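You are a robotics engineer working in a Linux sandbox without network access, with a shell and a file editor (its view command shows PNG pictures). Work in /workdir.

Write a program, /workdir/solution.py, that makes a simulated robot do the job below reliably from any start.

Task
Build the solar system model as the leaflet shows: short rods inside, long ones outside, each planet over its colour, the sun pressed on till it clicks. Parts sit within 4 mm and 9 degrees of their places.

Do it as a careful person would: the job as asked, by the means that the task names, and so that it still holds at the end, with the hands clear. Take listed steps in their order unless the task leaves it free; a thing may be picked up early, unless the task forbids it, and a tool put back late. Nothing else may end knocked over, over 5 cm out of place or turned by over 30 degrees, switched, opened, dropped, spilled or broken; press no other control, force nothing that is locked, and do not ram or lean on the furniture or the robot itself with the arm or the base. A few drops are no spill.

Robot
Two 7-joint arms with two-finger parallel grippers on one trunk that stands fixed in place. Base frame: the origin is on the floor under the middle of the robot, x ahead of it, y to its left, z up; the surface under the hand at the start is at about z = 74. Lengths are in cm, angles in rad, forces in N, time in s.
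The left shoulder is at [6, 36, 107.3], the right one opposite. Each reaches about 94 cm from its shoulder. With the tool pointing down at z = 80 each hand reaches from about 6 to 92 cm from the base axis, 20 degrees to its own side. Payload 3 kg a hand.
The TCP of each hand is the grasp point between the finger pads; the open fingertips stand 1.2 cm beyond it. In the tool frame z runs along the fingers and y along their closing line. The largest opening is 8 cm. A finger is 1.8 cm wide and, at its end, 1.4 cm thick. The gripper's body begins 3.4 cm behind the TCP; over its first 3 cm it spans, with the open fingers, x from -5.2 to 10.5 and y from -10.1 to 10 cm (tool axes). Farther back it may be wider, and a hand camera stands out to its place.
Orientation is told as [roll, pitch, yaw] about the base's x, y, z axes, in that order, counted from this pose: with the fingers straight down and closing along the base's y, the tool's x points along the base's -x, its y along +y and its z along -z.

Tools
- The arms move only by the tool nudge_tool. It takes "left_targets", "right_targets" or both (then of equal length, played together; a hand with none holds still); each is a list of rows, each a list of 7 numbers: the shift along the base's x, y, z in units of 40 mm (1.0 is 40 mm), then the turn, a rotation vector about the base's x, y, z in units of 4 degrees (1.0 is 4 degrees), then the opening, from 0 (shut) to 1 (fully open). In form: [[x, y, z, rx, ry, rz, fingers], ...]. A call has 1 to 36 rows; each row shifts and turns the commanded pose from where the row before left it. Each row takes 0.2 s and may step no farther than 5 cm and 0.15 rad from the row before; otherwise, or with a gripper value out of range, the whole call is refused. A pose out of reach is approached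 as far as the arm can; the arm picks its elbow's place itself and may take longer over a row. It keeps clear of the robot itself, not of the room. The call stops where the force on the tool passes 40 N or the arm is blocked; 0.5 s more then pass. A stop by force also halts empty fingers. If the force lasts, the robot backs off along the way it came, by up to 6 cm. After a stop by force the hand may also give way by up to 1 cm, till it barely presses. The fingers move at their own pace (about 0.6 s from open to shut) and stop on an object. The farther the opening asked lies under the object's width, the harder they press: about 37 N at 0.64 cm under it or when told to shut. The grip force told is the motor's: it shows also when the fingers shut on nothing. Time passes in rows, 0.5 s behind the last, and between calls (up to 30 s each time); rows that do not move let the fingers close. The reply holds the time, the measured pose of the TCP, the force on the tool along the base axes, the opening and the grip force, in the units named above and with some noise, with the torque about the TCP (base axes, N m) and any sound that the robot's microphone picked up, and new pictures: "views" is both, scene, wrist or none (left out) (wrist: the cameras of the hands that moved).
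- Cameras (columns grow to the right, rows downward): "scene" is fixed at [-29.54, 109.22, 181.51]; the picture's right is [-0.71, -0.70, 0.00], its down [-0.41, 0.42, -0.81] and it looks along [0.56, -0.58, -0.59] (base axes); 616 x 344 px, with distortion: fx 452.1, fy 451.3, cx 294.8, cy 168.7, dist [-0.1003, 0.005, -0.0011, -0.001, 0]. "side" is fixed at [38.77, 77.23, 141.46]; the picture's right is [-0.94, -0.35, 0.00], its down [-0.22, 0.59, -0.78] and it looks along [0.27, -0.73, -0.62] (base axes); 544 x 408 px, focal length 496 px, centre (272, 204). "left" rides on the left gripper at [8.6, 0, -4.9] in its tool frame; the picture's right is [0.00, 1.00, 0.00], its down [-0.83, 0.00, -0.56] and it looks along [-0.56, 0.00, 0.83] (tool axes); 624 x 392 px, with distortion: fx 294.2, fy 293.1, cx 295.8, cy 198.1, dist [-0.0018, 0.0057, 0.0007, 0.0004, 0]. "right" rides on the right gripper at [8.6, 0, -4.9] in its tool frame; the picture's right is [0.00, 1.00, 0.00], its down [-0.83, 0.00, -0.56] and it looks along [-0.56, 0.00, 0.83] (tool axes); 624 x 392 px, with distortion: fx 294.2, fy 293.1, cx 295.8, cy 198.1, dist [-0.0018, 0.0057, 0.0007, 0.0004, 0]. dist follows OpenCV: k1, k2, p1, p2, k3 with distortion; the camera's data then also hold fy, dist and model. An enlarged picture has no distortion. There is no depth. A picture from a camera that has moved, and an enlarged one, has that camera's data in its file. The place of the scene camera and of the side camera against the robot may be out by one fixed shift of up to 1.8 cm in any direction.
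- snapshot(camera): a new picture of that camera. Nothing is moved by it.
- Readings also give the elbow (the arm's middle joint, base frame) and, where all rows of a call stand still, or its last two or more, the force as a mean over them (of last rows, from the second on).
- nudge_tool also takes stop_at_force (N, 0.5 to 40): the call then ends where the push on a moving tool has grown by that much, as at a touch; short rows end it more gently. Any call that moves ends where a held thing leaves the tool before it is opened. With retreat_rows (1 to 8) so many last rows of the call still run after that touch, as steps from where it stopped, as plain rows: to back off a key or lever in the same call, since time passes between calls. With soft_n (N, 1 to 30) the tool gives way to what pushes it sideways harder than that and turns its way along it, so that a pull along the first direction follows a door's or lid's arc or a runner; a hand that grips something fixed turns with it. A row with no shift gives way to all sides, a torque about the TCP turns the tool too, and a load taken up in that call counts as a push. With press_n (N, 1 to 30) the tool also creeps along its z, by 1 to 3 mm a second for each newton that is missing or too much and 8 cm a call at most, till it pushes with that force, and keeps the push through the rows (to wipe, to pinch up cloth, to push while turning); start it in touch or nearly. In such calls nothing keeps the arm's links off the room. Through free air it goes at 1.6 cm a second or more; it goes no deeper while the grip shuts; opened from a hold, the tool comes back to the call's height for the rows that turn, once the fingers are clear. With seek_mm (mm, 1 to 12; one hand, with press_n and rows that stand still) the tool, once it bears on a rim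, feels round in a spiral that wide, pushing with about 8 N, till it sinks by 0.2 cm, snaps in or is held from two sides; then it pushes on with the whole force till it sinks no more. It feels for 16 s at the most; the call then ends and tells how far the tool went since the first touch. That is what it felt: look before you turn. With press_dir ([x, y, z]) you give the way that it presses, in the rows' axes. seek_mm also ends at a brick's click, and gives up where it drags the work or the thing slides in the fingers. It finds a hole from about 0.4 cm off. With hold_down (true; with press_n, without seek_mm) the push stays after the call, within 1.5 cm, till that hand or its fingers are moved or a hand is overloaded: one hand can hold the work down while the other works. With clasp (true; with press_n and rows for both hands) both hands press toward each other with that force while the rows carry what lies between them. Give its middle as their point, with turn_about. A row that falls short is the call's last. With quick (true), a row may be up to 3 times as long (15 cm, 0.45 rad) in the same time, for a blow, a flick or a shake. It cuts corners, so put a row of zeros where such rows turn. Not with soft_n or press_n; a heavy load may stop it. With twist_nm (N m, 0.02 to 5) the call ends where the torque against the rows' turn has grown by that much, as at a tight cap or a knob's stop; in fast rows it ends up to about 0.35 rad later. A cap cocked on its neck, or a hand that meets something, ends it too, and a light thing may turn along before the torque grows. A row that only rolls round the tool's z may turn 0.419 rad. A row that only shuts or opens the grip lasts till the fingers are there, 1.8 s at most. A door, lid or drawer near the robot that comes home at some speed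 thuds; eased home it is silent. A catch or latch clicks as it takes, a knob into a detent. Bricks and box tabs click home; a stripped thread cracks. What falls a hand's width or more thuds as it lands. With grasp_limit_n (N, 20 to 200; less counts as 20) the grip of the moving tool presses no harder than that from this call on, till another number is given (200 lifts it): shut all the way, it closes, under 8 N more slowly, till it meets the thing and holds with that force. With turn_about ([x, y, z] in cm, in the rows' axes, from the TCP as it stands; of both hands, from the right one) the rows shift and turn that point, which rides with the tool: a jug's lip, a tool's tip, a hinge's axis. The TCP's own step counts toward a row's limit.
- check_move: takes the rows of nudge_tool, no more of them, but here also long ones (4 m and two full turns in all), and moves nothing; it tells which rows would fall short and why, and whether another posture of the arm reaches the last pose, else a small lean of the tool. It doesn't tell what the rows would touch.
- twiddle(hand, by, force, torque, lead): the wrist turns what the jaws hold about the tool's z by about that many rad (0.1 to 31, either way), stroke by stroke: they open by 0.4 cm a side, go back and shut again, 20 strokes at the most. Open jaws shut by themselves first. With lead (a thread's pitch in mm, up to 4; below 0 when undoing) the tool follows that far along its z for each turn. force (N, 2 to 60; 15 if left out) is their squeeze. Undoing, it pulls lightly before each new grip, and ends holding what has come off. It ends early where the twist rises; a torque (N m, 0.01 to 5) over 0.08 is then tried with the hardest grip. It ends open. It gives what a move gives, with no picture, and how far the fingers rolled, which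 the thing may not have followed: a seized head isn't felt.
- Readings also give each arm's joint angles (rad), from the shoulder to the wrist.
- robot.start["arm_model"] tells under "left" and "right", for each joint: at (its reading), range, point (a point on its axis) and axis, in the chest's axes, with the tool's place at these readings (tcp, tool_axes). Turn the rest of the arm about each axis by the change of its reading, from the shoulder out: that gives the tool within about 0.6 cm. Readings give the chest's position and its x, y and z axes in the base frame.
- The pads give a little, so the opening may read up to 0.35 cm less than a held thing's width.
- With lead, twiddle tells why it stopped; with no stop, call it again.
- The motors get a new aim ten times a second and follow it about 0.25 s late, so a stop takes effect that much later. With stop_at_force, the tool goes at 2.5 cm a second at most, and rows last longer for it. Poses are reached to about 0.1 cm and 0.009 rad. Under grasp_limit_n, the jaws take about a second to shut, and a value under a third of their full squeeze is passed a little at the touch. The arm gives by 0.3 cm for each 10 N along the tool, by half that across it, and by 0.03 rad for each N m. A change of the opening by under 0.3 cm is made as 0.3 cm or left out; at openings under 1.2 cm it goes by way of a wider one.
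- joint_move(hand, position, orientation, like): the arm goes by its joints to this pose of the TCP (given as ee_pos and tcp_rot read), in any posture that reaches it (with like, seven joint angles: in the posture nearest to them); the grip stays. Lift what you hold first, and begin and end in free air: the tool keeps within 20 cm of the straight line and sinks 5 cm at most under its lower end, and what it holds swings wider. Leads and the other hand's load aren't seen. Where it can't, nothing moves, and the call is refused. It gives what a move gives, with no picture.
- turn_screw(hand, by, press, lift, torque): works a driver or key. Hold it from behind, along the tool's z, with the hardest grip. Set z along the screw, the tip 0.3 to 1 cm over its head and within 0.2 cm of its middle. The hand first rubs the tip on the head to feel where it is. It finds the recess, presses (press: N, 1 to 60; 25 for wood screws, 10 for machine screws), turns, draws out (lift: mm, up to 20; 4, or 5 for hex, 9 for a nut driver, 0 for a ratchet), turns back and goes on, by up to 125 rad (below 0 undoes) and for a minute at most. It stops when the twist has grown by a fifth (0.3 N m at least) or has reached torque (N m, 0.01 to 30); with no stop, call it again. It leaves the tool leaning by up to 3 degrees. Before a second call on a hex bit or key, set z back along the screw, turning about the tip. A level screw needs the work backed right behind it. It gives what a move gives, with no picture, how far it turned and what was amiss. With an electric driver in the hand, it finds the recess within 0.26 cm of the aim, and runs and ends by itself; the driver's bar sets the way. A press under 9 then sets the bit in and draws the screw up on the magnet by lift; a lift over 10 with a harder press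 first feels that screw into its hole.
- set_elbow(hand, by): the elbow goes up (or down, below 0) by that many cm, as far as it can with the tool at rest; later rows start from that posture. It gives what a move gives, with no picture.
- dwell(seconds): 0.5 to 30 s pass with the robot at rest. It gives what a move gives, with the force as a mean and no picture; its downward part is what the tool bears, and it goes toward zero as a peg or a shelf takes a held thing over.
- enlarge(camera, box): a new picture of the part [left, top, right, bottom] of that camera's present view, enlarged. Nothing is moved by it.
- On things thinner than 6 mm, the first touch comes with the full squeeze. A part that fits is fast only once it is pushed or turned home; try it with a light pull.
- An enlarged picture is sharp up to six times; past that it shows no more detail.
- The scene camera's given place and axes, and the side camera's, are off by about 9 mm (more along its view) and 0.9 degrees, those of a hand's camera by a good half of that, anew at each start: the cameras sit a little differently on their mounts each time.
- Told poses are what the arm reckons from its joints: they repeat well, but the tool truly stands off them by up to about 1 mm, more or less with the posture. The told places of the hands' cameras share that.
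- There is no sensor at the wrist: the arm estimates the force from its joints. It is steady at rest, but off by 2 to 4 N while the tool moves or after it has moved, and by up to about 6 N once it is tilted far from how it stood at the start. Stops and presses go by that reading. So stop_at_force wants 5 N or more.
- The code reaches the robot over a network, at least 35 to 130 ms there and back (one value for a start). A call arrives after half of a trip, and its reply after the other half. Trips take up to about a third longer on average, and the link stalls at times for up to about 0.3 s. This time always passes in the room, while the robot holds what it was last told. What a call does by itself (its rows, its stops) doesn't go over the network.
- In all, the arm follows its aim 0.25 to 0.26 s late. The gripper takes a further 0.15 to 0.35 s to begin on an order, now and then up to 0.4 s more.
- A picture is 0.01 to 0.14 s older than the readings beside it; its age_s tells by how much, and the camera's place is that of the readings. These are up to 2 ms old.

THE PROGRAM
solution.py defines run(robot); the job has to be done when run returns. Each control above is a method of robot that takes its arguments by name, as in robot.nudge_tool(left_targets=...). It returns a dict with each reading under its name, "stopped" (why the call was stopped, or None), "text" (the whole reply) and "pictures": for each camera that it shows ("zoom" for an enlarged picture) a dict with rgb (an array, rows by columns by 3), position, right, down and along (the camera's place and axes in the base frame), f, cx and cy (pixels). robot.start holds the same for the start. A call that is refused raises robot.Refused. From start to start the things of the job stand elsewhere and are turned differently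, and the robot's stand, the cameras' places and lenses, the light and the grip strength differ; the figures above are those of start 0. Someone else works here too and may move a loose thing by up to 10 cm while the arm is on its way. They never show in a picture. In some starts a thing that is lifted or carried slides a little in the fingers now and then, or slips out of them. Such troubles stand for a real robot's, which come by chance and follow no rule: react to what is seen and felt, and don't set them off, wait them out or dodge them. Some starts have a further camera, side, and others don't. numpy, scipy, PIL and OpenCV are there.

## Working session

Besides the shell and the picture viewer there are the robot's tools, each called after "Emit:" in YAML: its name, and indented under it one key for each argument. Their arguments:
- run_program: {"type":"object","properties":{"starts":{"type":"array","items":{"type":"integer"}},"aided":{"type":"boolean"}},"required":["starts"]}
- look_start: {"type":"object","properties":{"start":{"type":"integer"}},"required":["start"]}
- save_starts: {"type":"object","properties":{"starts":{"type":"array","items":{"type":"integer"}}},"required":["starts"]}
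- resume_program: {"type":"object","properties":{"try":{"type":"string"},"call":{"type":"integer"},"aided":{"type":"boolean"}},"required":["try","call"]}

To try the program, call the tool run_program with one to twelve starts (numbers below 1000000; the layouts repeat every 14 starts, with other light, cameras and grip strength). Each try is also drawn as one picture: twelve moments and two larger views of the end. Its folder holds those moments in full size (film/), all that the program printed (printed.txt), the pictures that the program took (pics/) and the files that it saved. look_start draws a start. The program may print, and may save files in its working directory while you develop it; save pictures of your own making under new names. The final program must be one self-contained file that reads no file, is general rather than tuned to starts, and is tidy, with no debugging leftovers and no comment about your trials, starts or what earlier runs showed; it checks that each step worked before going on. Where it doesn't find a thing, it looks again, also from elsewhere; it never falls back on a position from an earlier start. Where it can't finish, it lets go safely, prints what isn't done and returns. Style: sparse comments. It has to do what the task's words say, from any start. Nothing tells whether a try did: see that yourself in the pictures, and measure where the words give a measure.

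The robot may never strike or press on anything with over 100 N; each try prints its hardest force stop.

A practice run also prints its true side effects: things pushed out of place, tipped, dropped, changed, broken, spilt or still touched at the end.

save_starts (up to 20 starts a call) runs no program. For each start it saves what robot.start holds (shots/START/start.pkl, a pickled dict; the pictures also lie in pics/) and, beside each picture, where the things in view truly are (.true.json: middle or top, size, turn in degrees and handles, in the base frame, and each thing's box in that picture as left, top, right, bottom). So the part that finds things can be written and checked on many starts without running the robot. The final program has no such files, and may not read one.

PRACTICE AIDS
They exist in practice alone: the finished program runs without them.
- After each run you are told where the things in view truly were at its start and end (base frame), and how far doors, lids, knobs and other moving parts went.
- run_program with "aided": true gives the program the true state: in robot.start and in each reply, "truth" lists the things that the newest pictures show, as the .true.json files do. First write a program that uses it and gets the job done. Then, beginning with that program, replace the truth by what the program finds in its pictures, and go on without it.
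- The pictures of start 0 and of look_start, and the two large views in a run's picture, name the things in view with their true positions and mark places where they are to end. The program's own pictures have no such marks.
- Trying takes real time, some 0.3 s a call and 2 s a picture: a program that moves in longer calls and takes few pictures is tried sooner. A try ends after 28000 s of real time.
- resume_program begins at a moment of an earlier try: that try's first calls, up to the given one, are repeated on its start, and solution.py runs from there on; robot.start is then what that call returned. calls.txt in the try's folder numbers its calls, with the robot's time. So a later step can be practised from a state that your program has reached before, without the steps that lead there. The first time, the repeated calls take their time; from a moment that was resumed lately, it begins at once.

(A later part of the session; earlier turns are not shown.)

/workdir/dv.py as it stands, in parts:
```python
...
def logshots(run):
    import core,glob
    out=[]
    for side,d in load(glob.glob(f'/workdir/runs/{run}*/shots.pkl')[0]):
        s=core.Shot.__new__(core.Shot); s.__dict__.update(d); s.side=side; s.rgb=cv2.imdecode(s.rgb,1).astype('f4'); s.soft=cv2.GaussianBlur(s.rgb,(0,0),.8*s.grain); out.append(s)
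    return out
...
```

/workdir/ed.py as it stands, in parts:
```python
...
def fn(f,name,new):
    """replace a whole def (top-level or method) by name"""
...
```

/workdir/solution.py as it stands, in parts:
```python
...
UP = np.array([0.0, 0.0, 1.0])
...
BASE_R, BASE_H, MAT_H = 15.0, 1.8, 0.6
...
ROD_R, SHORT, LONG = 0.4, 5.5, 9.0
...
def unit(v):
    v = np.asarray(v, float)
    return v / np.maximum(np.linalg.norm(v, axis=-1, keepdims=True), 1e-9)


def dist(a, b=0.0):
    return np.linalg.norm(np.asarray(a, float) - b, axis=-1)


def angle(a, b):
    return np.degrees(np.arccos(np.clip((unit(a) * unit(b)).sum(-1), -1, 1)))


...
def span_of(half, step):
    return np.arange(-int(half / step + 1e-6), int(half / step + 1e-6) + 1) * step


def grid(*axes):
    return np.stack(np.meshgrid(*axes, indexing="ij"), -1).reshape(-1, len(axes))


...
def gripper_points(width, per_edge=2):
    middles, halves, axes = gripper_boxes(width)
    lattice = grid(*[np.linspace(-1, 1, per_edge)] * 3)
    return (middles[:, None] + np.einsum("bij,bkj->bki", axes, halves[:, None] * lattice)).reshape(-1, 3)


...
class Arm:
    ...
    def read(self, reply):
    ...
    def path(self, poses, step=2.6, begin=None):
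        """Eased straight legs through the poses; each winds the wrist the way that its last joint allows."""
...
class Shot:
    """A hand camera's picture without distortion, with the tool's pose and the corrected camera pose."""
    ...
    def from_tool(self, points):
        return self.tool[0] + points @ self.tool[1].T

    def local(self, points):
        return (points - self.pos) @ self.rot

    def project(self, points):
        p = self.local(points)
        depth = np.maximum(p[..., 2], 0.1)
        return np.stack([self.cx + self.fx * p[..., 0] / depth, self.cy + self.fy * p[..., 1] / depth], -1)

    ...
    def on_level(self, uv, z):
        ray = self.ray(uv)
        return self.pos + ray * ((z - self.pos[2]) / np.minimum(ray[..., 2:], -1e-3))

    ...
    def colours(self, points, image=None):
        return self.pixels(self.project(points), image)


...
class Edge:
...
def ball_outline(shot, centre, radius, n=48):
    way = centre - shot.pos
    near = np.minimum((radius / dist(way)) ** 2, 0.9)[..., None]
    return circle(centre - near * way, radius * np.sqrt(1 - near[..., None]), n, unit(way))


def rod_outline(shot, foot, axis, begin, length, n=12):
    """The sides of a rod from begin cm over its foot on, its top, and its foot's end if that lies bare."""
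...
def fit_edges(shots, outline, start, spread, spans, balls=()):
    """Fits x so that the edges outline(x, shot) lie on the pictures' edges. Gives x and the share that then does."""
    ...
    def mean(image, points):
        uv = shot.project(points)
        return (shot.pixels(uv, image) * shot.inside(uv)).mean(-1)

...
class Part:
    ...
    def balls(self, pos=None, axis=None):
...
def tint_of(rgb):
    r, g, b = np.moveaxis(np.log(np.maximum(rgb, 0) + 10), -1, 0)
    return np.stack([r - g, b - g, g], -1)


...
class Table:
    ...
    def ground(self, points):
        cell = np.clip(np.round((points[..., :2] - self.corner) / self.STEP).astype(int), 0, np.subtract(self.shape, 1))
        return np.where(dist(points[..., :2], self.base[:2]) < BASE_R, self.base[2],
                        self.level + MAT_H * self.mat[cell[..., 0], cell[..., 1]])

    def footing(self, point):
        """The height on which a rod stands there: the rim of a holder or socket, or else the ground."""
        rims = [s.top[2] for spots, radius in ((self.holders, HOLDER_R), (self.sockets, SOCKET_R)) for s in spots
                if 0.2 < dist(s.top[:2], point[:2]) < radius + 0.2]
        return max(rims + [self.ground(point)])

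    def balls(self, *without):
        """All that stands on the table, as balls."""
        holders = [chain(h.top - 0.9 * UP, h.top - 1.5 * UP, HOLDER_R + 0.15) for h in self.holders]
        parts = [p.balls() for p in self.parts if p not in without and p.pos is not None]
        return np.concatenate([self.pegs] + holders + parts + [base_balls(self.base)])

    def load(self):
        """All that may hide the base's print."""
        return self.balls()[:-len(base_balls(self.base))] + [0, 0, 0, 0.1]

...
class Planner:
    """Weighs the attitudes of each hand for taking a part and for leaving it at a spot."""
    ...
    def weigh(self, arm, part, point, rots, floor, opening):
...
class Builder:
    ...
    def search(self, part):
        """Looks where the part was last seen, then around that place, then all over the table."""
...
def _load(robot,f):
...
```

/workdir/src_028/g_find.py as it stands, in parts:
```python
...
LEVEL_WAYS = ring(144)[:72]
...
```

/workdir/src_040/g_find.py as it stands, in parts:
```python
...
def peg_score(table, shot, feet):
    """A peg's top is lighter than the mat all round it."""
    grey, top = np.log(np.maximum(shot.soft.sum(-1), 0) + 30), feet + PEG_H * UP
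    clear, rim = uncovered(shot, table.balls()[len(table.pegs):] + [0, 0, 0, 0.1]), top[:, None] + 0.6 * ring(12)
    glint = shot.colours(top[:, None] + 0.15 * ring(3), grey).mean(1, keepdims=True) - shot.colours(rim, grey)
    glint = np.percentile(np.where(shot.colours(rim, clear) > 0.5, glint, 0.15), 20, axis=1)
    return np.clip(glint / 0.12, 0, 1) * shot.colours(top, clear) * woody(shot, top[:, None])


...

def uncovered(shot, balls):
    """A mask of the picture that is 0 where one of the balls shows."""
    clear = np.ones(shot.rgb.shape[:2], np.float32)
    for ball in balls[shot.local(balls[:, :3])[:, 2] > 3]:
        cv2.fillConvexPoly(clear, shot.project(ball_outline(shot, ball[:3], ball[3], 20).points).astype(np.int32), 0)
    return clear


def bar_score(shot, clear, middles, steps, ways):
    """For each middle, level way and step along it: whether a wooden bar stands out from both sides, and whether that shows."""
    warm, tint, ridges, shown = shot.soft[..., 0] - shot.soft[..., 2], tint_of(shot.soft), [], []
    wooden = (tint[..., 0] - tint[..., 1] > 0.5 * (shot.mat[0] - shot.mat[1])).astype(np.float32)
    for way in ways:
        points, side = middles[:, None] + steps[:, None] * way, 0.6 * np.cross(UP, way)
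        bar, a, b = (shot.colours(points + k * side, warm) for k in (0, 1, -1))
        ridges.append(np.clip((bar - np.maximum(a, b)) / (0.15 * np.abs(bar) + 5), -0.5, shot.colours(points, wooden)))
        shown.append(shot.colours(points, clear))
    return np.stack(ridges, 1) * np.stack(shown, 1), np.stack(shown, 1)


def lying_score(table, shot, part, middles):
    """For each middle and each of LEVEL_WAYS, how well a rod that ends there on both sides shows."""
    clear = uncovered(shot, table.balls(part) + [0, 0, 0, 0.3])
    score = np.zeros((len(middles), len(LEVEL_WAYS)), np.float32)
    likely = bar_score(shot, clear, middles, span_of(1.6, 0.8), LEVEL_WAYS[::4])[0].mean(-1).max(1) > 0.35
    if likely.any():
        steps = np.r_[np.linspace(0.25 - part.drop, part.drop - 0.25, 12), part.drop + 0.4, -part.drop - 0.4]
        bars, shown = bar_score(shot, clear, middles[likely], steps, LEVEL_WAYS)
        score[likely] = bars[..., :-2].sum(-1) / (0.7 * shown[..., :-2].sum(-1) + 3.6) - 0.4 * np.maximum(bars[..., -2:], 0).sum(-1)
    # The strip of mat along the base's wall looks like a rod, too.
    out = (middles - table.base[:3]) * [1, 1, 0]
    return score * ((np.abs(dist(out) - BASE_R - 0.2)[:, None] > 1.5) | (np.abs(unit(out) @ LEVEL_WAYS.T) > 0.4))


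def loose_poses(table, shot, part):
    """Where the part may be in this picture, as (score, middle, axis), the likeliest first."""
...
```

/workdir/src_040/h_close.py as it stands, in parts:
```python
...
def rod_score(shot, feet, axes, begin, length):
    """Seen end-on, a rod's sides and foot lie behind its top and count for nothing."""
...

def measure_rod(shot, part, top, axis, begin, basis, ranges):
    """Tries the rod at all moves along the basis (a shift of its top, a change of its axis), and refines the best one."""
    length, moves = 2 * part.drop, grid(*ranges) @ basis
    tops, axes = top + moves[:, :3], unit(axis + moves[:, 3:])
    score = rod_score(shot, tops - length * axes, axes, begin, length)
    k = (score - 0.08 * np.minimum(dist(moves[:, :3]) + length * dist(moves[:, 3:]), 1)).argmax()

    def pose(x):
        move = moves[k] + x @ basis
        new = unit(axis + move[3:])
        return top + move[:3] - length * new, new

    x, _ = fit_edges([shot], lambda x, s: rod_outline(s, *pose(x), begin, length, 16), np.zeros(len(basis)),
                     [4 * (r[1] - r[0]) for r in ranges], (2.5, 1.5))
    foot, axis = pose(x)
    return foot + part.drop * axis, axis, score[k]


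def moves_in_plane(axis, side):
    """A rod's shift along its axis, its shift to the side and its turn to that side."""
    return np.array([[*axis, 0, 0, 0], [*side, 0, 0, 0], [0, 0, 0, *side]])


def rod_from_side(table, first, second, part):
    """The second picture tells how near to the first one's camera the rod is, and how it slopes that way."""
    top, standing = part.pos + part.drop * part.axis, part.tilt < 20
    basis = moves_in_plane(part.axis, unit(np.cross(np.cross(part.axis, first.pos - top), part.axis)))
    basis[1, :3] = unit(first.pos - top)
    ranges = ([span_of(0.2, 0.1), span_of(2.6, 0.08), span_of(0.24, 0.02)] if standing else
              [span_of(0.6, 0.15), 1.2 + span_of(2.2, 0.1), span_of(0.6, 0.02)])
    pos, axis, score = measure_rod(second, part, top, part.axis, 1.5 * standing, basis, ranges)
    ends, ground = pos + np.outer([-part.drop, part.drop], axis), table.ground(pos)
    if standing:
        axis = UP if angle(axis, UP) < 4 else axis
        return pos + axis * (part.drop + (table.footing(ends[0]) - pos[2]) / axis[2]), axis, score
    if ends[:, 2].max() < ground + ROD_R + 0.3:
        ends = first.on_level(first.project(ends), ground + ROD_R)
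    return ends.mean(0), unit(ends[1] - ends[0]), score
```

```bash
cd /workdir && cat src/c_shot.py && cat > /tmp/s2.py <<'E'
import sys,glob,builtins; sys.path.insert(0,'/workdir')
import numpy as np, solution as S
from solution import *
P=builtins.print
cases={200:605,201:431,202:112,206:367,208:428,209:114,211:159}
for s,n in cases.items():
    B=S._load(None,f'/workdir/runs/040_start{s}/state{n}.pkl'); T=B.table
    rod=[p for p in T.parts if p.is_rod and p.pos is not None and p.tilt>45][0]
    rod.pos[2]=T.base[2]+.4; rod.axis=unit(rod.axis*[1,1,0])
    P(s,rod.name,np.round(rod.pos-T.base[:3],1),np.round(rod.axis,2))
    for label,gone in (('none',()),('all but sun',[p for p in T.parts if p is not rod and p.spot is not T.pin])):
        pl=S.Planner(T,B.arms,[],gone); out=[]
        for arm in B.arms:
            for sh in (1,.5,0,-.5,-1):
                pt=rod.pos+sh*rod.grip*rod.axis; mis=np.degrees(np.arcsin(np.abs(pl.rots[:,:,1]@rod.axis).clip(0,1))); best=99
                for lo,hi in ((0,15),(15,30),(30,45),(45,60),(60,91)):
                    k=(mis>=lo)&(mis<hi); w=(.8/np.cos(np.radians(hi))+1.8*np.tan(np.radians(hi))+.7) if hi<50 else 0
                    c=pl.weigh(arm,rod,pt,pl.rots[k],-np.inf,w)
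                    if np.isfinite(c).any(): best=mis[k][np.isfinite(c)].min(); break
                out.append(int(best))
        P('   ',label,out)
E
python3 /tmp/s2.py
```

```text
# ---------------------------------------------------------------- pictures

def told_pose(picture):
    u, _, vt = np.linalg.svd(np.array([picture["right"], picture["down"], picture["along"]], float).T)
    return np.array(picture["position"], float), u @ vt


class Shot:
    """A hand camera's picture without distortion, with the tool's pose and the corrected camera pose."""

    def __init__(self, arm, picture, lens_only=False):
        self.fx, self.cx, self.cy = picture["f"], picture["cx"], picture["cy"]
        self.fy = picture.get("fy", self.fx)
        self.tool, self.mount, self.width, self.mat, self.slopes = (arm.pos, arm.rot), arm.mount, arm.width, arm.mat, None
        self.grain = np.sqrt(self.fx / arm.lens["f"])
        self.correct(arm.fix)
        if not lens_only:
            self.rgb = np.ascontiguousarray(picture["rgb"], np.float32)
            if picture.get("dist") is not None:
                lens = np.array([[self.fx, 0, self.cx], [0, self.fy, self.cy], [0, 0, 1]])
                maps = cv2.initUndistortRectifyMap(lens, np.array(picture["dist"], float), None, lens,
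                                                   self.rgb.shape[1::-1], cv2.CV_32FC1)
                self.rgb = cv2.remap(self.rgb, *maps, cv2.INTER_CUBIC, borderMode=cv2.BORDER_REPLICATE)
            self.soft = cv2.GaussianBlur(self.rgb, (0, 0), 0.8 * self.grain)

    def correct(self, fix):
        pos, rot = self.tool
        self.fix = fix
        self.pos = pos + rot @ (self.mount[0] + fix[:3])
        self.rot = rot @ self.mount[1] @ turn(fix[3:])
        return self

    def to_tool(self, points):
        return (points - self.tool[0]) @ self.tool[1]

    def from_tool(self, points):
        return self.tool[0] + points @ self.tool[1].T

    def local(self, points):
        return (points - self.pos) @ self.rot

    def project(self, points):
        p = self.local(points)
        depth = np.maximum(p[..., 2], 0.1)
        return np.stack([self.cx + self.fx * p[..., 0] / depth, self.cy + self.fy * p[..., 1] / depth], -1)

    def ray(self, uv):
        x, y = (uv[..., 0] - self.cx) / self.fx, (uv[..., 1] - self.cy) / self.fy
        return unit(np.stack([x, y, np.ones_like(x)], -1) @ self.rot.T)

    def on_level(self, uv, z):
        ray = self.ray(uv)
        return self.pos + ray * ((z - self.pos[2]) / np.minimum(ray[..., 2:], -1e-3))

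    def inside(self, uv, border=2):
        rows, cols = self.rgb.shape[:2]
        return (uv[..., 0] > border) & (uv[..., 0] < cols - 1 - border) & (uv[..., 1] > border) & (uv[..., 1] < rows - 1 - border)

    def pixels(self, uv, image=None):
        image = self.soft if image is None else image
        flat = np.asarray(uv, np.float32).reshape(-1, 2)
        padded = np.r_[flat, np.zeros((-len(flat) % 1024, 2), np.float32)].reshape(-1, 1024, 2)
        values = cv2.remap(image, padded, None, cv2.INTER_LINEAR, borderMode=cv2.BORDER_REPLICATE)
        return values.reshape((-1,) + image.shape[2:])[:len(flat)].reshape(uv.shape[:-1] + image.shape[2:])

    def colours(self, points, image=None):
        return self.pixels(self.project(points), image)
200 a long rod [7.3 5.5 0.4] [-0.99  0.1   0.  ]
    none [99, 99, 99, 99, 99, 99, 99, 99, 99, 99]
    all but sun [46, 54, 13, 1, 9, 99, 99, 99, 99, 99]
201 a long rod [ 2.1 -6.5  0.4] [-0.79  0.61  0.  ]
    none [99, 99, 99, 99, 99, 99, 99, 99, 52, 52]
    all but sun [60, 99, 99, 99, 99, 37, 37, 52, 52, 7]
202 a short rod [ 7.3 -1.2  0.4] [-0.72  0.7  -0.  ]
    none [99, 99, 99, 99, 99, 99, 99, 99, 99, 99]
    all but sun [99, 99, 99, 99, 99, 99, 99, 99, 99, 99]
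206 a long rod [ 5.7 -8.9  0.4] [0.88 0.47 0.  ]
    none [99, 99, 99, 99, 99, 99, 99, 99, 47, 99]
    all but sun [99, 99, 99, 57, 99, 99, 99, 17, 17, 99]
208 a long rod [1.4 2.7 0.4] [0.99 0.15 0.  ]
    none [99, 99, 99, 99, 99, 99, 99, 99, 99, 99]
    all but sun [99, 99, 99, 99, 99, 99, 99, 99, 99, 99]
209 a short rod [4.5 1.  0.4] [-0.48  0.88  0.  ]
    none [99, 99, 99, 99, 99, 99, 99, 99, 99, 99]
    all but sun [99, 99, 99, 99, 99, 99, 99, 99, 99, 99]
211 a short rod [-7.3 -1.6  0.4] [-0.37  0.93  0.  ]
    none [23, 53, 44, 29, 21, 23, 53, 44, 21, 14]
    all but sun [23, 53, 44, 29, 21, 23, 53, 44, 21, 14]
```

```bash
cd /workdir && for d in runs/03[3-9]_start*; do n=$(grep -c "slipped from" $d/log.txt 2>/dev/null); h=$(grep -c HARNESS $d/log.txt 2>/dev/null); [ "$n" -gt 0 ] && [ "$h" -eq 0 ] && { echo "$(basename $d): $(tail -3 $d/log.txt | grep -o 'PRINT.*' | tail -1 | cut -c1-70)"; awk '/PLAN/{p=$0} /took/{t=$1} /slipped from/{print "     " substr(p,1,125); print "       took " t " slip " $1; s=1} /SEARCH/&&s{print "       " $0; s=0}' $d/log.txt; }; done 2>/dev/null | cut -c1-150
```

```text
033_start41: PRINT the model is built
     [466s #268] PLAN Mars [78.3, 21.75, 75.56] tilt 0 left rod 3 [74.06, -17.48, 81.81] 23/30 0/30 early 0.15 cost 7.2
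       took [480s slip [481s
       [487s #284]   SEARCH Mars [71.51, 16.99, 75.56] [0.0, 0.0, 1.0]
033_start45: PRINT the model is built
     [84s #56] PLAN the sun [84.35, -33.61, 77.26] tilt 0 right pin None [78.56, 0.97, 83.86] 60/25 23/25 early 0.00 cost 7.3
       took [106s slip [107s
       [112s #73]   SEARCH the sun [86.35, -32.97, 77.26] [0.0, 0.0, 1.0]
033_start47: PRINT not done: Saturn, Uranus, Neptune
     [394s #232] PLAN Earth [63.54, 20.36, 75.95] tilt 0 left rod 2 [77.89, 8.57, 81.85] -135/20 -112/20 early 0.15 cost 4.0
       took [412s slip [414s
       [420s #248]   SEARCH Earth [65.52, 31.7, 75.95] [0.0, 0.0, 1.0]
     [744s #441] PLAN a long rod [68.55, -31.12, 79.05] tilt 0 right socket 6 [81.78, -11.08, 77.85] -82/20 -38/20 early 0.15 cost
       took [722s slip [759s
       [764s #454]   SEARCH a long rod [68.39, -31.04, 79.05] [0.0, 0.0, 1.0]
     [995s #575] PLAN Saturn [83.79, -46.63, 75.75] tilt 0 right rod 5 [69.03, 7.07, 85.35] -30/20 -30/20 early 0.15 cost 13.6
       took [1010s slip [1015s
       [1021s #592]   SEARCH Saturn [70.58, -14.08, 76.55] [0.73, 0.15, -0.67]
     [1099s #643] PLAN Saturn [68.7, -19.58, 79.89] tilt 99 left holder None [68.67, -19.48, 76.55] -38/56 -38/55 early 0.00 cost 
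       took [1051s slip [1109s
       [1123s #658]   SEARCH Saturn [70.49, -22.8, 73.98] [-0.33, -0.23, -0.92]
033_start49: PRINT not done: Saturn, Uranus, Neptune
     [494s #283] PLAN Mars [58.34, 34.86, 75.23] tilt 180 right holder None [68.6, 22.13, 76.6] 53/40 -172/-40 early 0.00 cost 63.
       took [514s slip [519s
       [534s #304]   SEARCH Mars [63.93, 32.8, 75.83] [0.42, -0.03, -0.91]
     [852s #478] PLAN Saturn [62.97, -39.29, 76.4] tilt 0 right rod 5 [69.07, 7.12, 85.4] 0/20 -23/20 early 0.15 cost 10.4
       took [868s slip [870s
       [932s #528]   SEARCH Saturn False [-0.0, -0.0, 1.0]
035_start54: PRINT not done: Mercury, Venus, Earth, Mars, a long rod, a long rod, a
     [166s #101] PLAN a short rod [68.63, 17.89, 77.27] tilt 0 right socket 3 [73.15, -15.93, 77.82] 30/25 15/25 early 0.15 cost 4
       took [197s slip [199s
       [219s #123]   SEARCH a short rod [69.81, 9.33, 77.27] [0.0, 0.0, 1.0]
     [369s #202] PLAN Mercury [86.62, 27.81, 75.32] tilt 0 left rod 0 [73.31, -8.95, 81.82] 7/20 0/20 early 0.15 cost 8.5
       took [384s slip [387s
       [441s #252]   SEARCH Mercury False [0.0, -0.0, 1.0]
035_start62: PRINT the model is built
     [542s #293] PLAN Mars [85.04, 19.92, 75.6] tilt 0 left rod 3 [73.22, -10.93, 81.85] 30/20 15/20 early 0.15 cost 5.3
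       took [556s slip [558s
       [564s #309]   SEARCH Mars [81.99, 13.66, 75.6] [0.0, 0.0, 1.0]
038_start88: PRINT not done: Mercury, a long rod, Neptune
     [299s #186] PLAN Mercury [90.23, 42.59, 75.31] tilt 0 left rod 0 [73.34, 10.98, 81.81] 15/25 0/25 early 0.15 cost 13.8
       took [258s slip [313s
       [319s #201]   SEARCH Mercury [85.93, 41.94, 75.61] [0.29, 0.03, -0.96]
     [319s #202] PLAN Mercury [85.93, 41.94, 75.61] tilt 163 left socket 7 [84.86, 23.14, 77.81] 0/5 -75/65 early 0.00 cost 66.8
       took [340s slip [342s
       [348s #220]   SEARCH Mercury [85.87, 41.79, 75.61] [0.42, -0.09, -0.91]
     [1037s #550] PLAN a long rod [69.03, 5.48, 91.47] tilt 3 left socket 7 [84.86, 23.14, 77.81] -0/20 61/23 early 0.15 cost 15.8
       took [917s slip [1041s
       [1079s #574]   SEARCH a long rod [69.37, 5.52, 80.81] [0.0, 0.0, 1.0]
038_start89: PRINT the model is built
     [81s #56] PLAN the sun [82.04, -30.26, 77.23] tilt 0 right pin None [78.51, 1.06, 83.83] 0/20 7/20 early 0.00 cost 5.8
       took [94s slip [96s
       [102s #72]   SEARCH the sun [81.97, -30.67, 77.23] [0.0, 0.0, 1.0]
     [808s #454] PLAN Saturn [83.83, -46.56, 75.73] tilt 0 right rod 5 [68.98, 7.13, 85.33] -30/20 -30/20 early 0.15 cost 13.6
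       took [822s slip [826s
       [833s #470]   SEARCH Saturn [80.11, -25.41, 76.52] [0.53, 0.0, 0.85]
038_start90: PRINT the model is built
     [115s #81] PLAN a short rod [68.68, 17.07, 77.3] tilt 0 right socket 1 [83.32, -8.24, 77.85] 90/30 90/30 early 0.15 cost 6.0
       took [142s slip [145s
       [179s #107]   SEARCH a short rod [73.9, 7.52, 79.1] [0.0, 0.0, 1.0]
038_start91: PRINT not done: a short rod, Mercury
     [258s #151] PLAN a short rod [68.59, 39.5, 77.27] tilt 0 left socket 0 [73.35, 0.98, 77.82] 68/20 0/20 early 0.15 cost 10.9
       took [279s slip [281s
       [410s #237]   SEARCH a short rod False [0.0, 1.0, 0.0]
038_start95: PRINT the model is built
     [311s #184] PLAN a short rod [68.68, 49.54, 77.23] tilt 0 left socket 0 [73.36, 11.01, 77.78] 68/20 0/20 early 0.15 cost 14.7
       took [331s slip [335s
       [346s #201]   SEARCH a short rod [72.54, 18.36, 79.03] [0.0, 0.0, 1.0]
038_start96: PRINT the model is built
     [794s #430] PLAN Saturn [85.17, -52.63, 75.72] tilt 0 right rod 5 [69.01, -2.86, 85.32] -82/25 -30/25 early 0.15 cost 16.2
       took [809s slip [811s
       [817s #446]   SEARCH Saturn [85.62, -53.72, 75.91] [0.06, -0.49, 0.87]
039_start101: PRINT not done: a short rod, a short rod, a short rod, a short rod, Me
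     [137s #89] PLAN a short rod [68.55, 22.13, 77.26] tilt 0 right socket 1 [83.28, -3.27, 77.81] 23/35 82/35 early 0.15 cost 6.8
       took [154s slip [160s
       [184s #112]   SEARCH a short rod [75.19, 9.26, 76.71] [0.41, 0.91, 0.0]
039_start102: PRINT the model is built
     [173s #113] PLAN a short rod [68.61, 37.95, 77.25] tilt 0 left socket 3 [73.12, 4.02, 77.8] 90/25 82/25 early 0.15 cost 8.6
       took [189s slip [193s
       [215s #136]   SEARCH a short rod [72.06, 11.85, 79.05] [0.0, 0.0, 1.0]
039_start105: PRINT the model is built
     [336s #197] PLAN Mercury [76.23, 34.59, 75.34] tilt 0 left rod 0 [73.35, 1.06, 81.84] 23/15 0/15 early 0.15 cost 10.2
       took [349s slip [351s
       [358s #213]   SEARCH Mercury [74.35, 36.79, 75.64] [-0.31, 0.56, -0.77]
     [921s #510] PLAN Saturn [62.95, -39.23, 76.34] tilt 0 right rod 5 [69.01, 7.13, 85.34] -158/10 150/10 early 0.15 cost 10.8
       took [938s slip [941s
       [947s #527]   SEARCH Saturn [63.24, -37.6, 76.54] [-0.55, -0.25, 0.8]
```

```bash
cd /workdir && cat ed.py && cat > /tmp/e.py <<'E'
from ed import *
G,H='g_find.py','h_close.py'
fn(G,'uncovered','''def uncovered(shot, balls):
    """A mask of the picture that is 0 where a finger or one of the balls shows."""
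    clear = np.ones(shot.rgb.shape[:2], np.float32)
    fingers = list(shot.from_tool(gripper_points(shot.width)).reshape(-1, 8, 3)[6:])
    for points in fingers + [ball_outline(shot, b[:3], b[3], 20).points for b in balls[shot.local(balls[:, :3])[:, 2] > 3]]:
        cv2.fillConvexPoly(clear, cv2.convexHull(shot.project(points).astype(np.int32)), 0)
    return clear
''')
fn(G,'bar_score','''def wood_map(table, shot, part):
    """For each pixel: its warmth, whether its tint is wooden, and whether it is clear of the other things."""
    tint, clear = tint_of(shot.soft), uncovered(shot, table.balls(part) + [0, 0, 0, 0.3])
    wooden = tint[..., 0] - tint[..., 1] > 0.5 * (shot.mat[0] - shot.mat[1])
    return np.dstack([shot.soft[..., 0] - shot.soft[..., 2], wooden, clear]).astype(np.float32)


def bar_score(shot, wood, middles, axes, steps):
    """For each middle and each step along its axis: whether a wooden bar stands out from both sides, and whether that shows."""
    points = middles[..., None, :] + steps[:, None] * axes[..., None, :]
    side = 0.6 * unit(np.cross(axes, middles - shot.pos))[..., None, :]
    bar, wooden, shown = np.moveaxis(shot.colours(points, wood), -1, 0)
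    beside = np.maximum(*(shot.colours(points + k * side, wood)[..., 0] for k in (1, -1)))
    return np.clip((bar - beside) / (0.15 * np.abs(bar) + 5), -0.5, wooden) * shown, shown


def ridge_score(shot, wood, part, middles, axes):
    """How well such a bar shows all along the rod, and no farther."""
    steps = np.r_[np.linspace(0.25 - part.drop, part.drop - 0.25, 12), part.drop + 0.4, -part.drop - 0.4]
    bars, shown = bar_score(shot, wood, middles, axes, steps)
    return bars[..., :-2].sum(-1) / (0.7 * shown[..., :-2].sum(-1) + 3.6) - 0.4 * np.maximum(bars[..., -2:], 0).sum(-1)
''')
fn(G,'lying_score','''def lying_score(table, shot, part, middles):
    """For each middle and each of LEVEL_WAYS, how well a lying rod shows."""
    wood, score = wood_map(table, shot, part), np.zeros((len(middles), len(LEVEL_WAYS)), np.float32)
    likely = np.max([bar_score(shot, wood, middles, way, span_of(1.6, 0.8))[0].mean(-1) for way in LEVEL_WAYS[::4]], 0) > 0.35
    if likely.any():
        score[likely] = np.stack([ridge_score(shot, wood, part, middles[likely], way) for way in LEVEL_WAYS], 1)
    # The strip of mat along the base's wall looks like a rod, too.
    out = (middles - table.base[:3]) * [1, 1, 0]
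    return score * ((np.abs(dist(out) - BASE_R - 0.2)[:, None] > 1.5) | (np.abs(unit(out) @ LEVEL_WAYS.T) > 0.4))
''')
E
python3 -c "exec(open('/tmp/e.py').read())" && python3 mk.py t_log.py && cat > /tmp/t7.py <<'E'
import sys,re,glob,pickle; sys.path.insert(0,'/workdir')
import solution as S, dv, numpy as np, time
from solution import *
import builtins; P=builtins.print
_c={}
def shots(run):
    if run not in _c:
        d={s.n:s for s in dv.logshots(run)}
        for s in d.values(): s.__class__=S.Shot
        _c.clear(); _c[run]=d
    return _c[run]
cases=pickle.load(open('/tmp/cases.pkl','rb')); data=[]
for run,st,name,tr,f,ns in cases:
    D=shots(run); L=open(f'/workdir/runs/{run}/log.txt').read().split('\n')
    wide=max(int(re.search(r'#(\d+)',l)[1]) for l in L if 'loose_poses [(' in l and int(re.search(r'#(\d+)',l)[1])<ns[0])
    B=S._load(None,f'/workdir/runs/{run}/state{st}.pkl'); T=B.table
    p=[q for q in T.parts if q.pos is None and name in q.name][0]
    t=time.time(); F=[x for x in S.loose_poses(T,D[wide],p) if x[2][2]==0]
    P(run,st,np.round(F[0][1]-tr[0],2),np.round(np.array(f[0])-tr[0],2),round(F[0][0],2),np.round(F[0][2],2),f[1],[round(x[0],2) for x in F[1:]],round(time.time()-t,1))
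    T.cells=None
    pk=[]
    for n in ns:
        s=D[n]; d=dict(s.__dict__); d['rgb']=s.rgb.astype('u1'); d['soft']=d['slopes']=None; pk.append(d)
    data.append((run,st,name,tr,f,ns,pk))
pickle.dump(data,open('/tmp/data.pkl','wb'))
E
python3 /tmp/t7.py
```

```text
def sub(f,a,b):
    p='/workdir/src/'+f if not f.startswith('t_') else '/workdir/'+f
    s=open(p).read(); assert s.count(a)==1,(f,a,s.count(a)); open(p,'w').write(s.replace(a,b))
def fn(f,name,new):
    """replace a whole def (top-level or method) by name"""
    import re
    p='/workdir/src/'+f; L=open(p).read().split('\n')
    i=[k for k,l in enumerate(L) if re.match(rf'\s*def {name}\(',l)]; assert len(i)==1,(name,i); i=i[0]
    ind=len(L[i])-len(L[i].lstrip()); j=i+1
    while j<len(L) and (not L[j].strip() or len(L[j])-len(L[j].lstrip())>ind): j+=1
    while not L[j-1].strip(): j-=1
    open(p,'w').write('\n'.join(L[:i]+(new.strip('\n').split('\n') if new else [])+L[j+(0 if new else 1):]))
J='j_build.py'
040_start200 97 [ 0.07  0.19 -0.11] [ 0.07 -0.01 -0.11] 0.88 [-0.77  0.64  0.  ] [-0.77, 0.64, 0.0] [np.float64(0.55)] 1.3
040_start200 170 [ 0.17 -0.51 -1.31] [-0.03 -0.71 -1.31] 0.65 [-0.17  0.98  0.  ] [-0.17, 0.98, 0.0] [np.float64(0.46)] 1.1
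040_start200 299 [ 0.07  0.29 -0.11] [-0.13  0.29 -0.11] 0.51 [-0.94  0.34  0.  ] [-0.94, 0.34, 0.0] [] 0.9
040_start200 481 [ 0.07  0.09 -1.11] [-0.13  0.09 -1.11] 0.81 [0. 1. 0.] [0.0, 1.0, 0.0] [np.float64(0.44)] 0.9
040_start200 591 [ 0.07  0.19 -0.11] [-0.13  0.19 -0.11] 0.89 [-0.99  0.13  0.  ] [-0.99, 0.13, 0.0] [] 0.8
040_start201 121 [-0.07  0.08 -0.06] [-0.27  0.28 -0.06] 0.59 [-0.98  0.22  0.  ] [-0.98, 0.22, 0.0] [np.float64(0.45)] 1.1
040_start201 199 [-0.07 -0.02 -0.06] [ 0.33  0.18 -0.06] 0.43 [0.98 0.17 0.  ] [0.98, 0.17, 0.0] [] 1.0
040_start201 420 [-0.07  0.28 -0.06] [ 0.13  0.08 -0.06] 0.64 [-0.84  0.54  0.  ] [-0.84, 0.54, 0.0] [np.float64(0.41)] 1.1
040_start202 96 [ 0.06  0.07 -0.07] [ 0.06  0.07 -0.07] 0.89 [-0.71  0.71  0.  ] [-0.71, 0.71, 0.0] [np.float64(0.41)] 1.0
040_start203 144 [ 0.04 -0.05 -0.09] [ 0.04 -0.05 -0.09] 0.89 [0.26 0.97 0.  ] [0.26, 0.97, 0.0] [np.float64(0.5)] 1.0
040_start203 198 [-0.06 -0.05 -0.09] [-0.06 -0.05 -0.09] 0.89 [0.04 1.   0.  ] [0.04, 1.0, 0.0] [np.float64(0.48)] 1.0
040_start203 467 [-0.06 -0.25 -1.89] [-0.06 -0.25 -1.89] 0.83 [0.68 0.74 0.  ] [0.68, 0.74, 0.0] [np.float64(0.38)] 0.9
040_start203 591 [10.14 30.35 -0.09] [ 0.14 -0.25 -0.09] 0.55 [-0.13  0.99  0.  ] [-0.09, 1.0, 0.0] [np.float64(0.53)] 1.0
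040_start204 199 [ 0.1  -0.01 -0.05] [ 0.1  -0.01 -0.05] 0.7 [0.98 0.22 0.  ] [0.98, 0.22, 0.0] [np.float64(0.44)] 1.0
040_start204 258 [-0.1  -0.31 -0.05] [-0.1  -0.31 -0.05] 0.8 [0.42 0.91 0.  ] [0.42, 0.91, 0.0] [np.float64(0.45)] 1.0
040_start204 495 [-0.4   0.09 -0.05] [-0.4   0.09 -0.05] 0.57 [0.98 0.17 0.  ] [0.98, 0.17, 0.0] [np.float64(0.35)] 1.0
040_start205 98 [-0.08  0.16 -0.09] [-0.28  0.16 -0.09] 0.88 [-1.    0.09  0.  ] [-1.0, 0.09, 0.0] [np.float64(0.51)] 1.0
040_start205 156 [ 0.12  0.16 -0.09] [ 0.12  0.16 -0.09] 0.71 [0.38 0.92 0.  ] [0.38, 0.92, 0.0] [np.float64(0.44)] 1.1
040_start205 180 [ 0.02  0.16 -0.09] [ 0.02  0.16 -0.09] 0.5 [-0.22  0.98  0.  ] [-0.22, 0.98, 0.0] [np.float64(0.41)] 1.0
040_start205 270 [ 0.02 -0.04 -0.09] [ 0.02 -0.04 -0.09] 0.84 [0. 1. 0.] [0.0, 1.0, 0.0] [np.float64(0.48)] 1.2
040_start205 436 [ 0.22 -0.04 -0.09] [ 0.42 -0.24 -0.09] 0.46 [-0.98  0.22  0.  ] [-0.98, 0.22, 0.0] [np.float64(0.44)] 1.1
040_start205 529 [-0.18 -0.14 -0.09] [-0.18 -0.14 -0.09] 0.56 [1.   0.09 0.  ] [1.0, 0.09, 0.0] [] 0.9
040_start205 606 [ 0.12 -0.14 -0.09] [-0.08 -0.34 -0.09] 0.85 [0.38 0.92 0.  ] [0.38, 0.92, 0.0] [] 1.0
040_start206 354 [ 0.1   0.07 -0.07] [ 0.1   0.07 -0.07] 0.88 [0.89 0.46 0.  ] [0.87, 0.5, 0.0] [np.float64(0.36)] 0.9
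040_start207 252 [ 0.15  0.24 -0.11] [ 0.35  0.24 -0.11] 0.66 [0.71 0.71 0.  ] [0.71, 0.71, 0.0] [np.float64(0.5)] 1.1
040_start207 497 [ 0.05 -0.36 -0.11] [ 0.05 -0.36 -0.11] 0.8 [0.17 0.98 0.  ] [0.17, 0.98, 0.0] [np.float64(0.51)] 1.0
040_start207 576 [ 0.35  0.14 -0.11] [ 1.75  2.54 -0.11] 0.55 [0.5  0.87 0.  ] [0.5, 0.87, 0.0] [np.float64(0.41)] 1.1
040_start208 94 [ 0.06  0.2  -0.02] [ 0.06  0.2  -0.02] 0.89 [0.42 0.91 0.  ] [0.42, 0.91, 0.0] [np.float64(0.53)] 1.1
040_start208 143 [ 0.06  0.1  -0.02] [ 0.06  0.1  -0.02] 0.83 [0.04 1.   0.  ] [0.04, 1.0, 0.0] [np.float64(0.43)] 1.2
040_start208 204 [ 0.06 -0.   -0.02] [ 0.06  0.   -0.02] 0.88 [0.22 0.98 0.  ] [0.17, 0.98, 0.0] [np.float64(0.6)] 1.2
040_start208 410 [ 0.06 -0.   -0.02] [ 0.06  0.   -0.02] 0.88 [0.99 0.13 0.  ] [0.99, 0.13, 0.0] [] 1.1
040_start209 96 [ 0.02  0.05 -0.06] [ 0.02  0.05 -0.06] 0.89 [-0.46  0.89  0.  ] [-0.46, 0.89, 0.0] [np.float64(0.41)] 1.1
040_start210 146 [ 0.16  0.01 -0.06] [ 0.16  0.01 -0.06] 0.88 [0.04 1.   0.  ] [0.04, 1.0, 0.0] [np.float64(0.48)] 1.3
040_start210 259 [ 0.06  0.11 -0.06] [ 0.06  0.11 -0.06] 0.89 [-0.71  0.71  0.  ] [-0.71, 0.71, 0.0] [np.float64(0.56)] 1.3
040_start210 419 [ 0.16 -0.19 -0.76] [ 0.16 -0.19 -0.76] 0.83 [-0.87  0.5   0.  ] [-0.87, 0.5, 0.0] [np.float64(0.49)] 1.1
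040_start210 487 [ 0.06 -0.19 -0.06] [ 0.06 -0.19 -0.06] 0.86 [0.91 0.42 0.  ] [0.91, 0.42, 0.0] [np.float64(0.45)] 1.1
040_start210 664 [ 0.16  0.01 -0.06] [-0.04  0.01 -0.06] 0.83 [0.98 0.22 0.  ] [0.98, 0.22, 0.0] [np.float64(0.54)] 1.1
040_start211 143 [ 0.08 -0.09 -0.13] [ 0.08 -0.09 -0.13] 0.89 [-0.34  0.94  0.  ] [-0.34, 0.94, 0.0] [np.float64(0.6)] 1.1
```

```bash
cd /workdir && cat > /tmp/e.py <<'E'
from ed import *
G,H='g_find.py','h_close.py'
fn(H,'measure_rod','''def measure_rod(shot, part, top, axis, begin, basis, ranges, wood=None):
    """Tries the rod at all moves along the basis (a shift of its top, a change of its axis), and refines the best one."""
    length, moves = 2 * part.drop, grid(*ranges) @ basis
    tops, axes = top + moves[:, :3], unit(axis + moves[:, 3:])
    score = rod_score(shot, tops - length * axes, axes, begin, length)
    if wood is not None:
        score = (score + ridge_score(shot, wood, part, tops - part.drop * axes, axes)) / 2
    k = (score - 0.08 * np.minimum(dist(moves[:, :3]) + length * dist(moves[:, 3:]), 1)).argmax()

    def pose(x):
        move = moves[k] + x @ basis
        new = unit(axis + move[3:])
        return top + move[:3] - length * new, new

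    x, _ = fit_edges([shot], lambda x, s: rod_outline(s, *pose(x), begin, length, 16), np.zeros(len(basis)),
                     [4 * (r[1] - r[0]) for r in ranges], (2.5, 1.5))
    foot, axis = pose(x)
    return foot + part.drop * axis, axis, score[k]
''')
fn(H,'rod_from_side','''def standing_from_side(table, first, second, part):
    """The second picture tells how near to the first one's camera a standing rod is, and how it leans that way."""
    top = part.pos + part.drop * part.axis
    basis = moves_in_plane(part.axis, unit(np.cross(np.cross(part.axis, first.pos - top), part.axis)))
    basis[1, :3] = unit(first.pos - top)
    pos, axis, score = measure_rod(second, part, top, part.axis, 1.5, basis, [span_of(0.2, 0.1), span_of(2.6, 0.08), span_of(0.24, 0.02)])
    floor, axis = table.footing(pos - part.drop * axis), UP if angle(axis, UP) < 4 else axis
    return pos + axis * (part.drop + (floor - pos[2]) / axis[2]), axis, score


def lying_from_side(table, first, second, part):
    """Both pictures tell how a lying rod slopes up from the end that it has on the ground."""
    ends, woods, found = part.pos + np.outer([-part.drop, part.drop], part.axis), [wood_map(table, s, part) for s in (first, second)], []
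    moves = grid(span_of(0.8, 0.1), span_of(0.15, 0.05), span_of(0.03, 0.015), np.arange(0, 0.9, 0.03))
    for order in (ends, ends[::-1]):
        low, far = first.on_level(first.project(order), table.ground(order[0]) + ROD_R)
        level = unit(far - low)
        side = unit(np.cross(level, first.pos - low))
        axes = unit(level + moves[:, 2:] @ [side, np.cross(side, level)])
        middles = low + moves[:, :2] @ [level, side] + part.drop * axes
        score = sum(rod_score(shot, middles - part.drop * axes, axes, 0, 2 * part.drop) + ridge_score(shot, wood, part, middles, axes)
                    for shot, wood in zip((first, second), woods)) / 4
        k = (score - 0.05 * (moves[:, 3] > 0)).argmax()
        found.append((score[k] - 0.05 * (moves[k, 3] > 0), middles[k], axes[k]))
    return max(found, key=lambda f: f[0])
''')
E
python3 -c "exec(open('/tmp/e.py').read())" && python3 mk.py t_log.py && cat > /tmp/t8.py <<'E'
import sys,re,glob,pickle; sys.path.insert(0,'/workdir')
import solution as S, dv, numpy as np, time
from solution import *
import builtins; P=builtins.print
def un(d):
    s=S.Shot.__new__(S.Shot); s.__dict__.update(d); s.rgb=s.rgb.astype('f4'); s.soft=cv2.GaussianBlur(s.rgb,(0,0),.8*s.grain); return s
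ims=[]
for run,st,name,tr,f,ns,pk in pickle.load(open('/tmp/data.pkl','rb')):
    B=S._load(None,f'/workdir/runs/{run}/state{st}.pkl'); T=B.table
    p=[q for q in T.parts if q.pos is None and name in q.name][0]
    a,b=map(un,pk); p.pos,p.axis=np.array(f[0]),unit(f[1]); t=time.time()
    if st==576: p.pos=np.array([72.15,-6.96,74.89])
    slack=2.1
    basis = moves_in_plane(p.axis, unit(np.cross(UP, p.axis)))
    p.pos,p.axis,s1=measure_rod(a,p,p.pos+p.drop*p.axis,p.axis,0,basis,[span_of(0.7 + 0.5 * slack, 0.1), span_of(0.6 + 0.3 * slack, 0.06), span_of(0.07 + 0.07 * slack, 0.014)],wood_map(T,a,p))
    e1=p.pos-tr[0]
    s2,pos,ax=lying_from_side(T,a,b,p)
    P(run[-3:],st,name,np.round(e1,2),round(s1,2),'|',np.round(pos-tr[0],2),abs(tr[1]-90),round(abs(angle(ax,UP)-90)),round(s2,2),round(time.time()-t,1))
E
python3 /tmp/t8.py
```

```text
200 97 short [ 0.13  0.04 -0.11] 0.88 | [ 0.17  0.1  -0.11] 0 0 0.8 1.2
200 170 short [ 0.23 -0.02 -1.31] 0.62 | [0.22 0.17 0.11] 27 31 0.45 1.0
200 299 short [ 0.05  0.18 -0.11] 0.72 | [0.08 0.2  0.22] 0 7 0.37 1.0
200 481 long [ 0.01  0.25 -1.11] 0.75 | [ 0.08  0.08 -0.31] 13 10 0.7 1.1
200 591 long [ 0.16  0.13 -0.11] 0.92 | [ 0.17  0.18 -0.11] 0 0 0.82 1.2
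201 121 short [ 0.06  0.02 -0.06] 0.7 | [0.04 0.04 0.27] 0 7 0.39 1.0
201 199 short [ 0.08 -0.06 -0.06] 0.82 | [ 0.07  0.01 -0.06] 0 0 0.63 1.1
201 420 long [ 0.05  0.01 -0.06] 0.91 | [ 0.02 -0.03 -0.06] 0 0 0.88 1.0
202 96 short [ 0.07 -0.06 -0.07] 0.86 | [ 0.07  0.08 -0.07] 0 0 0.79 1.0
203 144 short [ 0.06  0.05 -0.09] 0.86 | [ 0.1  -0.07 -0.09] 0 0 0.83 1.0
203 198 short [-0.08  0.04 -0.09] 0.86 | [-0.08  0.04 -0.09] 0 0 0.82 1.0
203 467 long [-0.03 -0.19 -1.89] 0.8 | [ 0.07 -0.   -0.05] 24 24 0.53 1.1
203 591 long [-0.11 -0.05 -0.09] 0.59 | [-0.09 -0.05  0.04] 0 2 0.55 1.1
204 199 short [ 0.05 -0.04 -0.05] 0.72 | [ 0.08 -0.05  0.28] 0 7 0.51 1.1
204 258 short [ 0.    0.04 -0.05] 0.79 | [-0.01  0.01  0.36] 0 9 0.46 1.1
204 495 long [ 0.01  0.12 -0.05] 0.51 | [ 0.01  0.11 -0.05] 0 0 0.44 1.1
205 98 short [-0.03 -0.01 -0.09] 0.87 | [ 0.07 -0.03 -0.09] 0 0 0.83 1.2
205 156 short [ 0.03 -0.   -0.09] 0.76 | [ 0.08 -0.02 -0.09] 0 0 0.71 1.1
205 180 short [ 0.05  0.07 -0.09] 0.79 | [0.1  0.06 0.23] 0 7 0.53 1.1
205 270 short [-0.04 -0.05 -0.09] 0.87 | [-0.13 -0.05 -0.09] 0 0 0.87 1.1
205 436 long [ 0.06 -0.1  -0.09] 0.82 | [ 0.08 -0.   -0.09] 0 0 0.8 1.2
205 529 long [ 0.05  0.07 -0.09] 0.59 | [-0.03 -0.1  -0.09] 0 0 0.6 1.1
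205 606 long [-0.01  0.03 -0.09] 0.79 | [-0.04  0.05 -0.09] 0 0 0.73 1.2
206 354 long [ 0.03  0.   -0.07] 0.9 | [ 0.02  0.03 -0.07] 0 0 0.79 1.1
207 252 short [-0.01  0.01 -0.11] 0.65 | [-0.04  0.01  0.22] 0 7 0.41 1.2
207 497 long [-0.07 -0.04 -0.11] 0.92 | [-0.05  0.06 -0.11] 0 0 0.86 1.1
207 576 long [ 0.07 -0.05 -0.11] 0.78 | [ 0.09 -0.08  0.29] 0 5 0.54 1.2
208 94 short [ 0.01  0.12 -0.02] 0.88 | [ 0.02  0.12 -0.02] 0 0 0.85 1.1
208 143 short [-0.12  0.   -0.02] 0.8 | [ 0.02 -0.   -0.02] 0 0 0.62 1.2
208 204 short [-0.14  0.02 -0.02] 0.84 | [-0.03 -0.   -0.02] 0 0 0.64 1.1
208 410 long [ 0.05  0.07 -0.02] 0.62 | [ 0.06  0.02 -0.02] 0 0 0.75 1.2
209 96 short [ 0.03 -0.08 -0.06] 0.86 | [-0.03 -0.1  -0.06] 0 0 0.86 1.1
210 146 short [ 0.06  0.01 -0.06] 0.88 | [-0.08  0.02 -0.06] 0 0 0.81 1.2
210 259 short [-0.03  0.05 -0.06] 0.86 | [-0.07 -0.   -0.06] 0 0 0.83 1.1
210 419 long [ 0.14 -0.16 -0.76] 0.82 | [ 0.02 -0.1   0.05] 17 18 0.74 1.2
210 487 long [ 0.12 -0.07 -0.06] 0.84 | [ 0.13 -0.09 -0.06] 0 0 0.81 1.1
210 664 long [-0.01 -0.03 -0.06] 0.84 | [-0.01 -0.03 -0.06] 0 0 0.73 1.2
211 143 short [-0.03 -0.04 -0.13] 0.87 | [-0.1  -0.06 -0.13] 0 0 0.83 1.1
```

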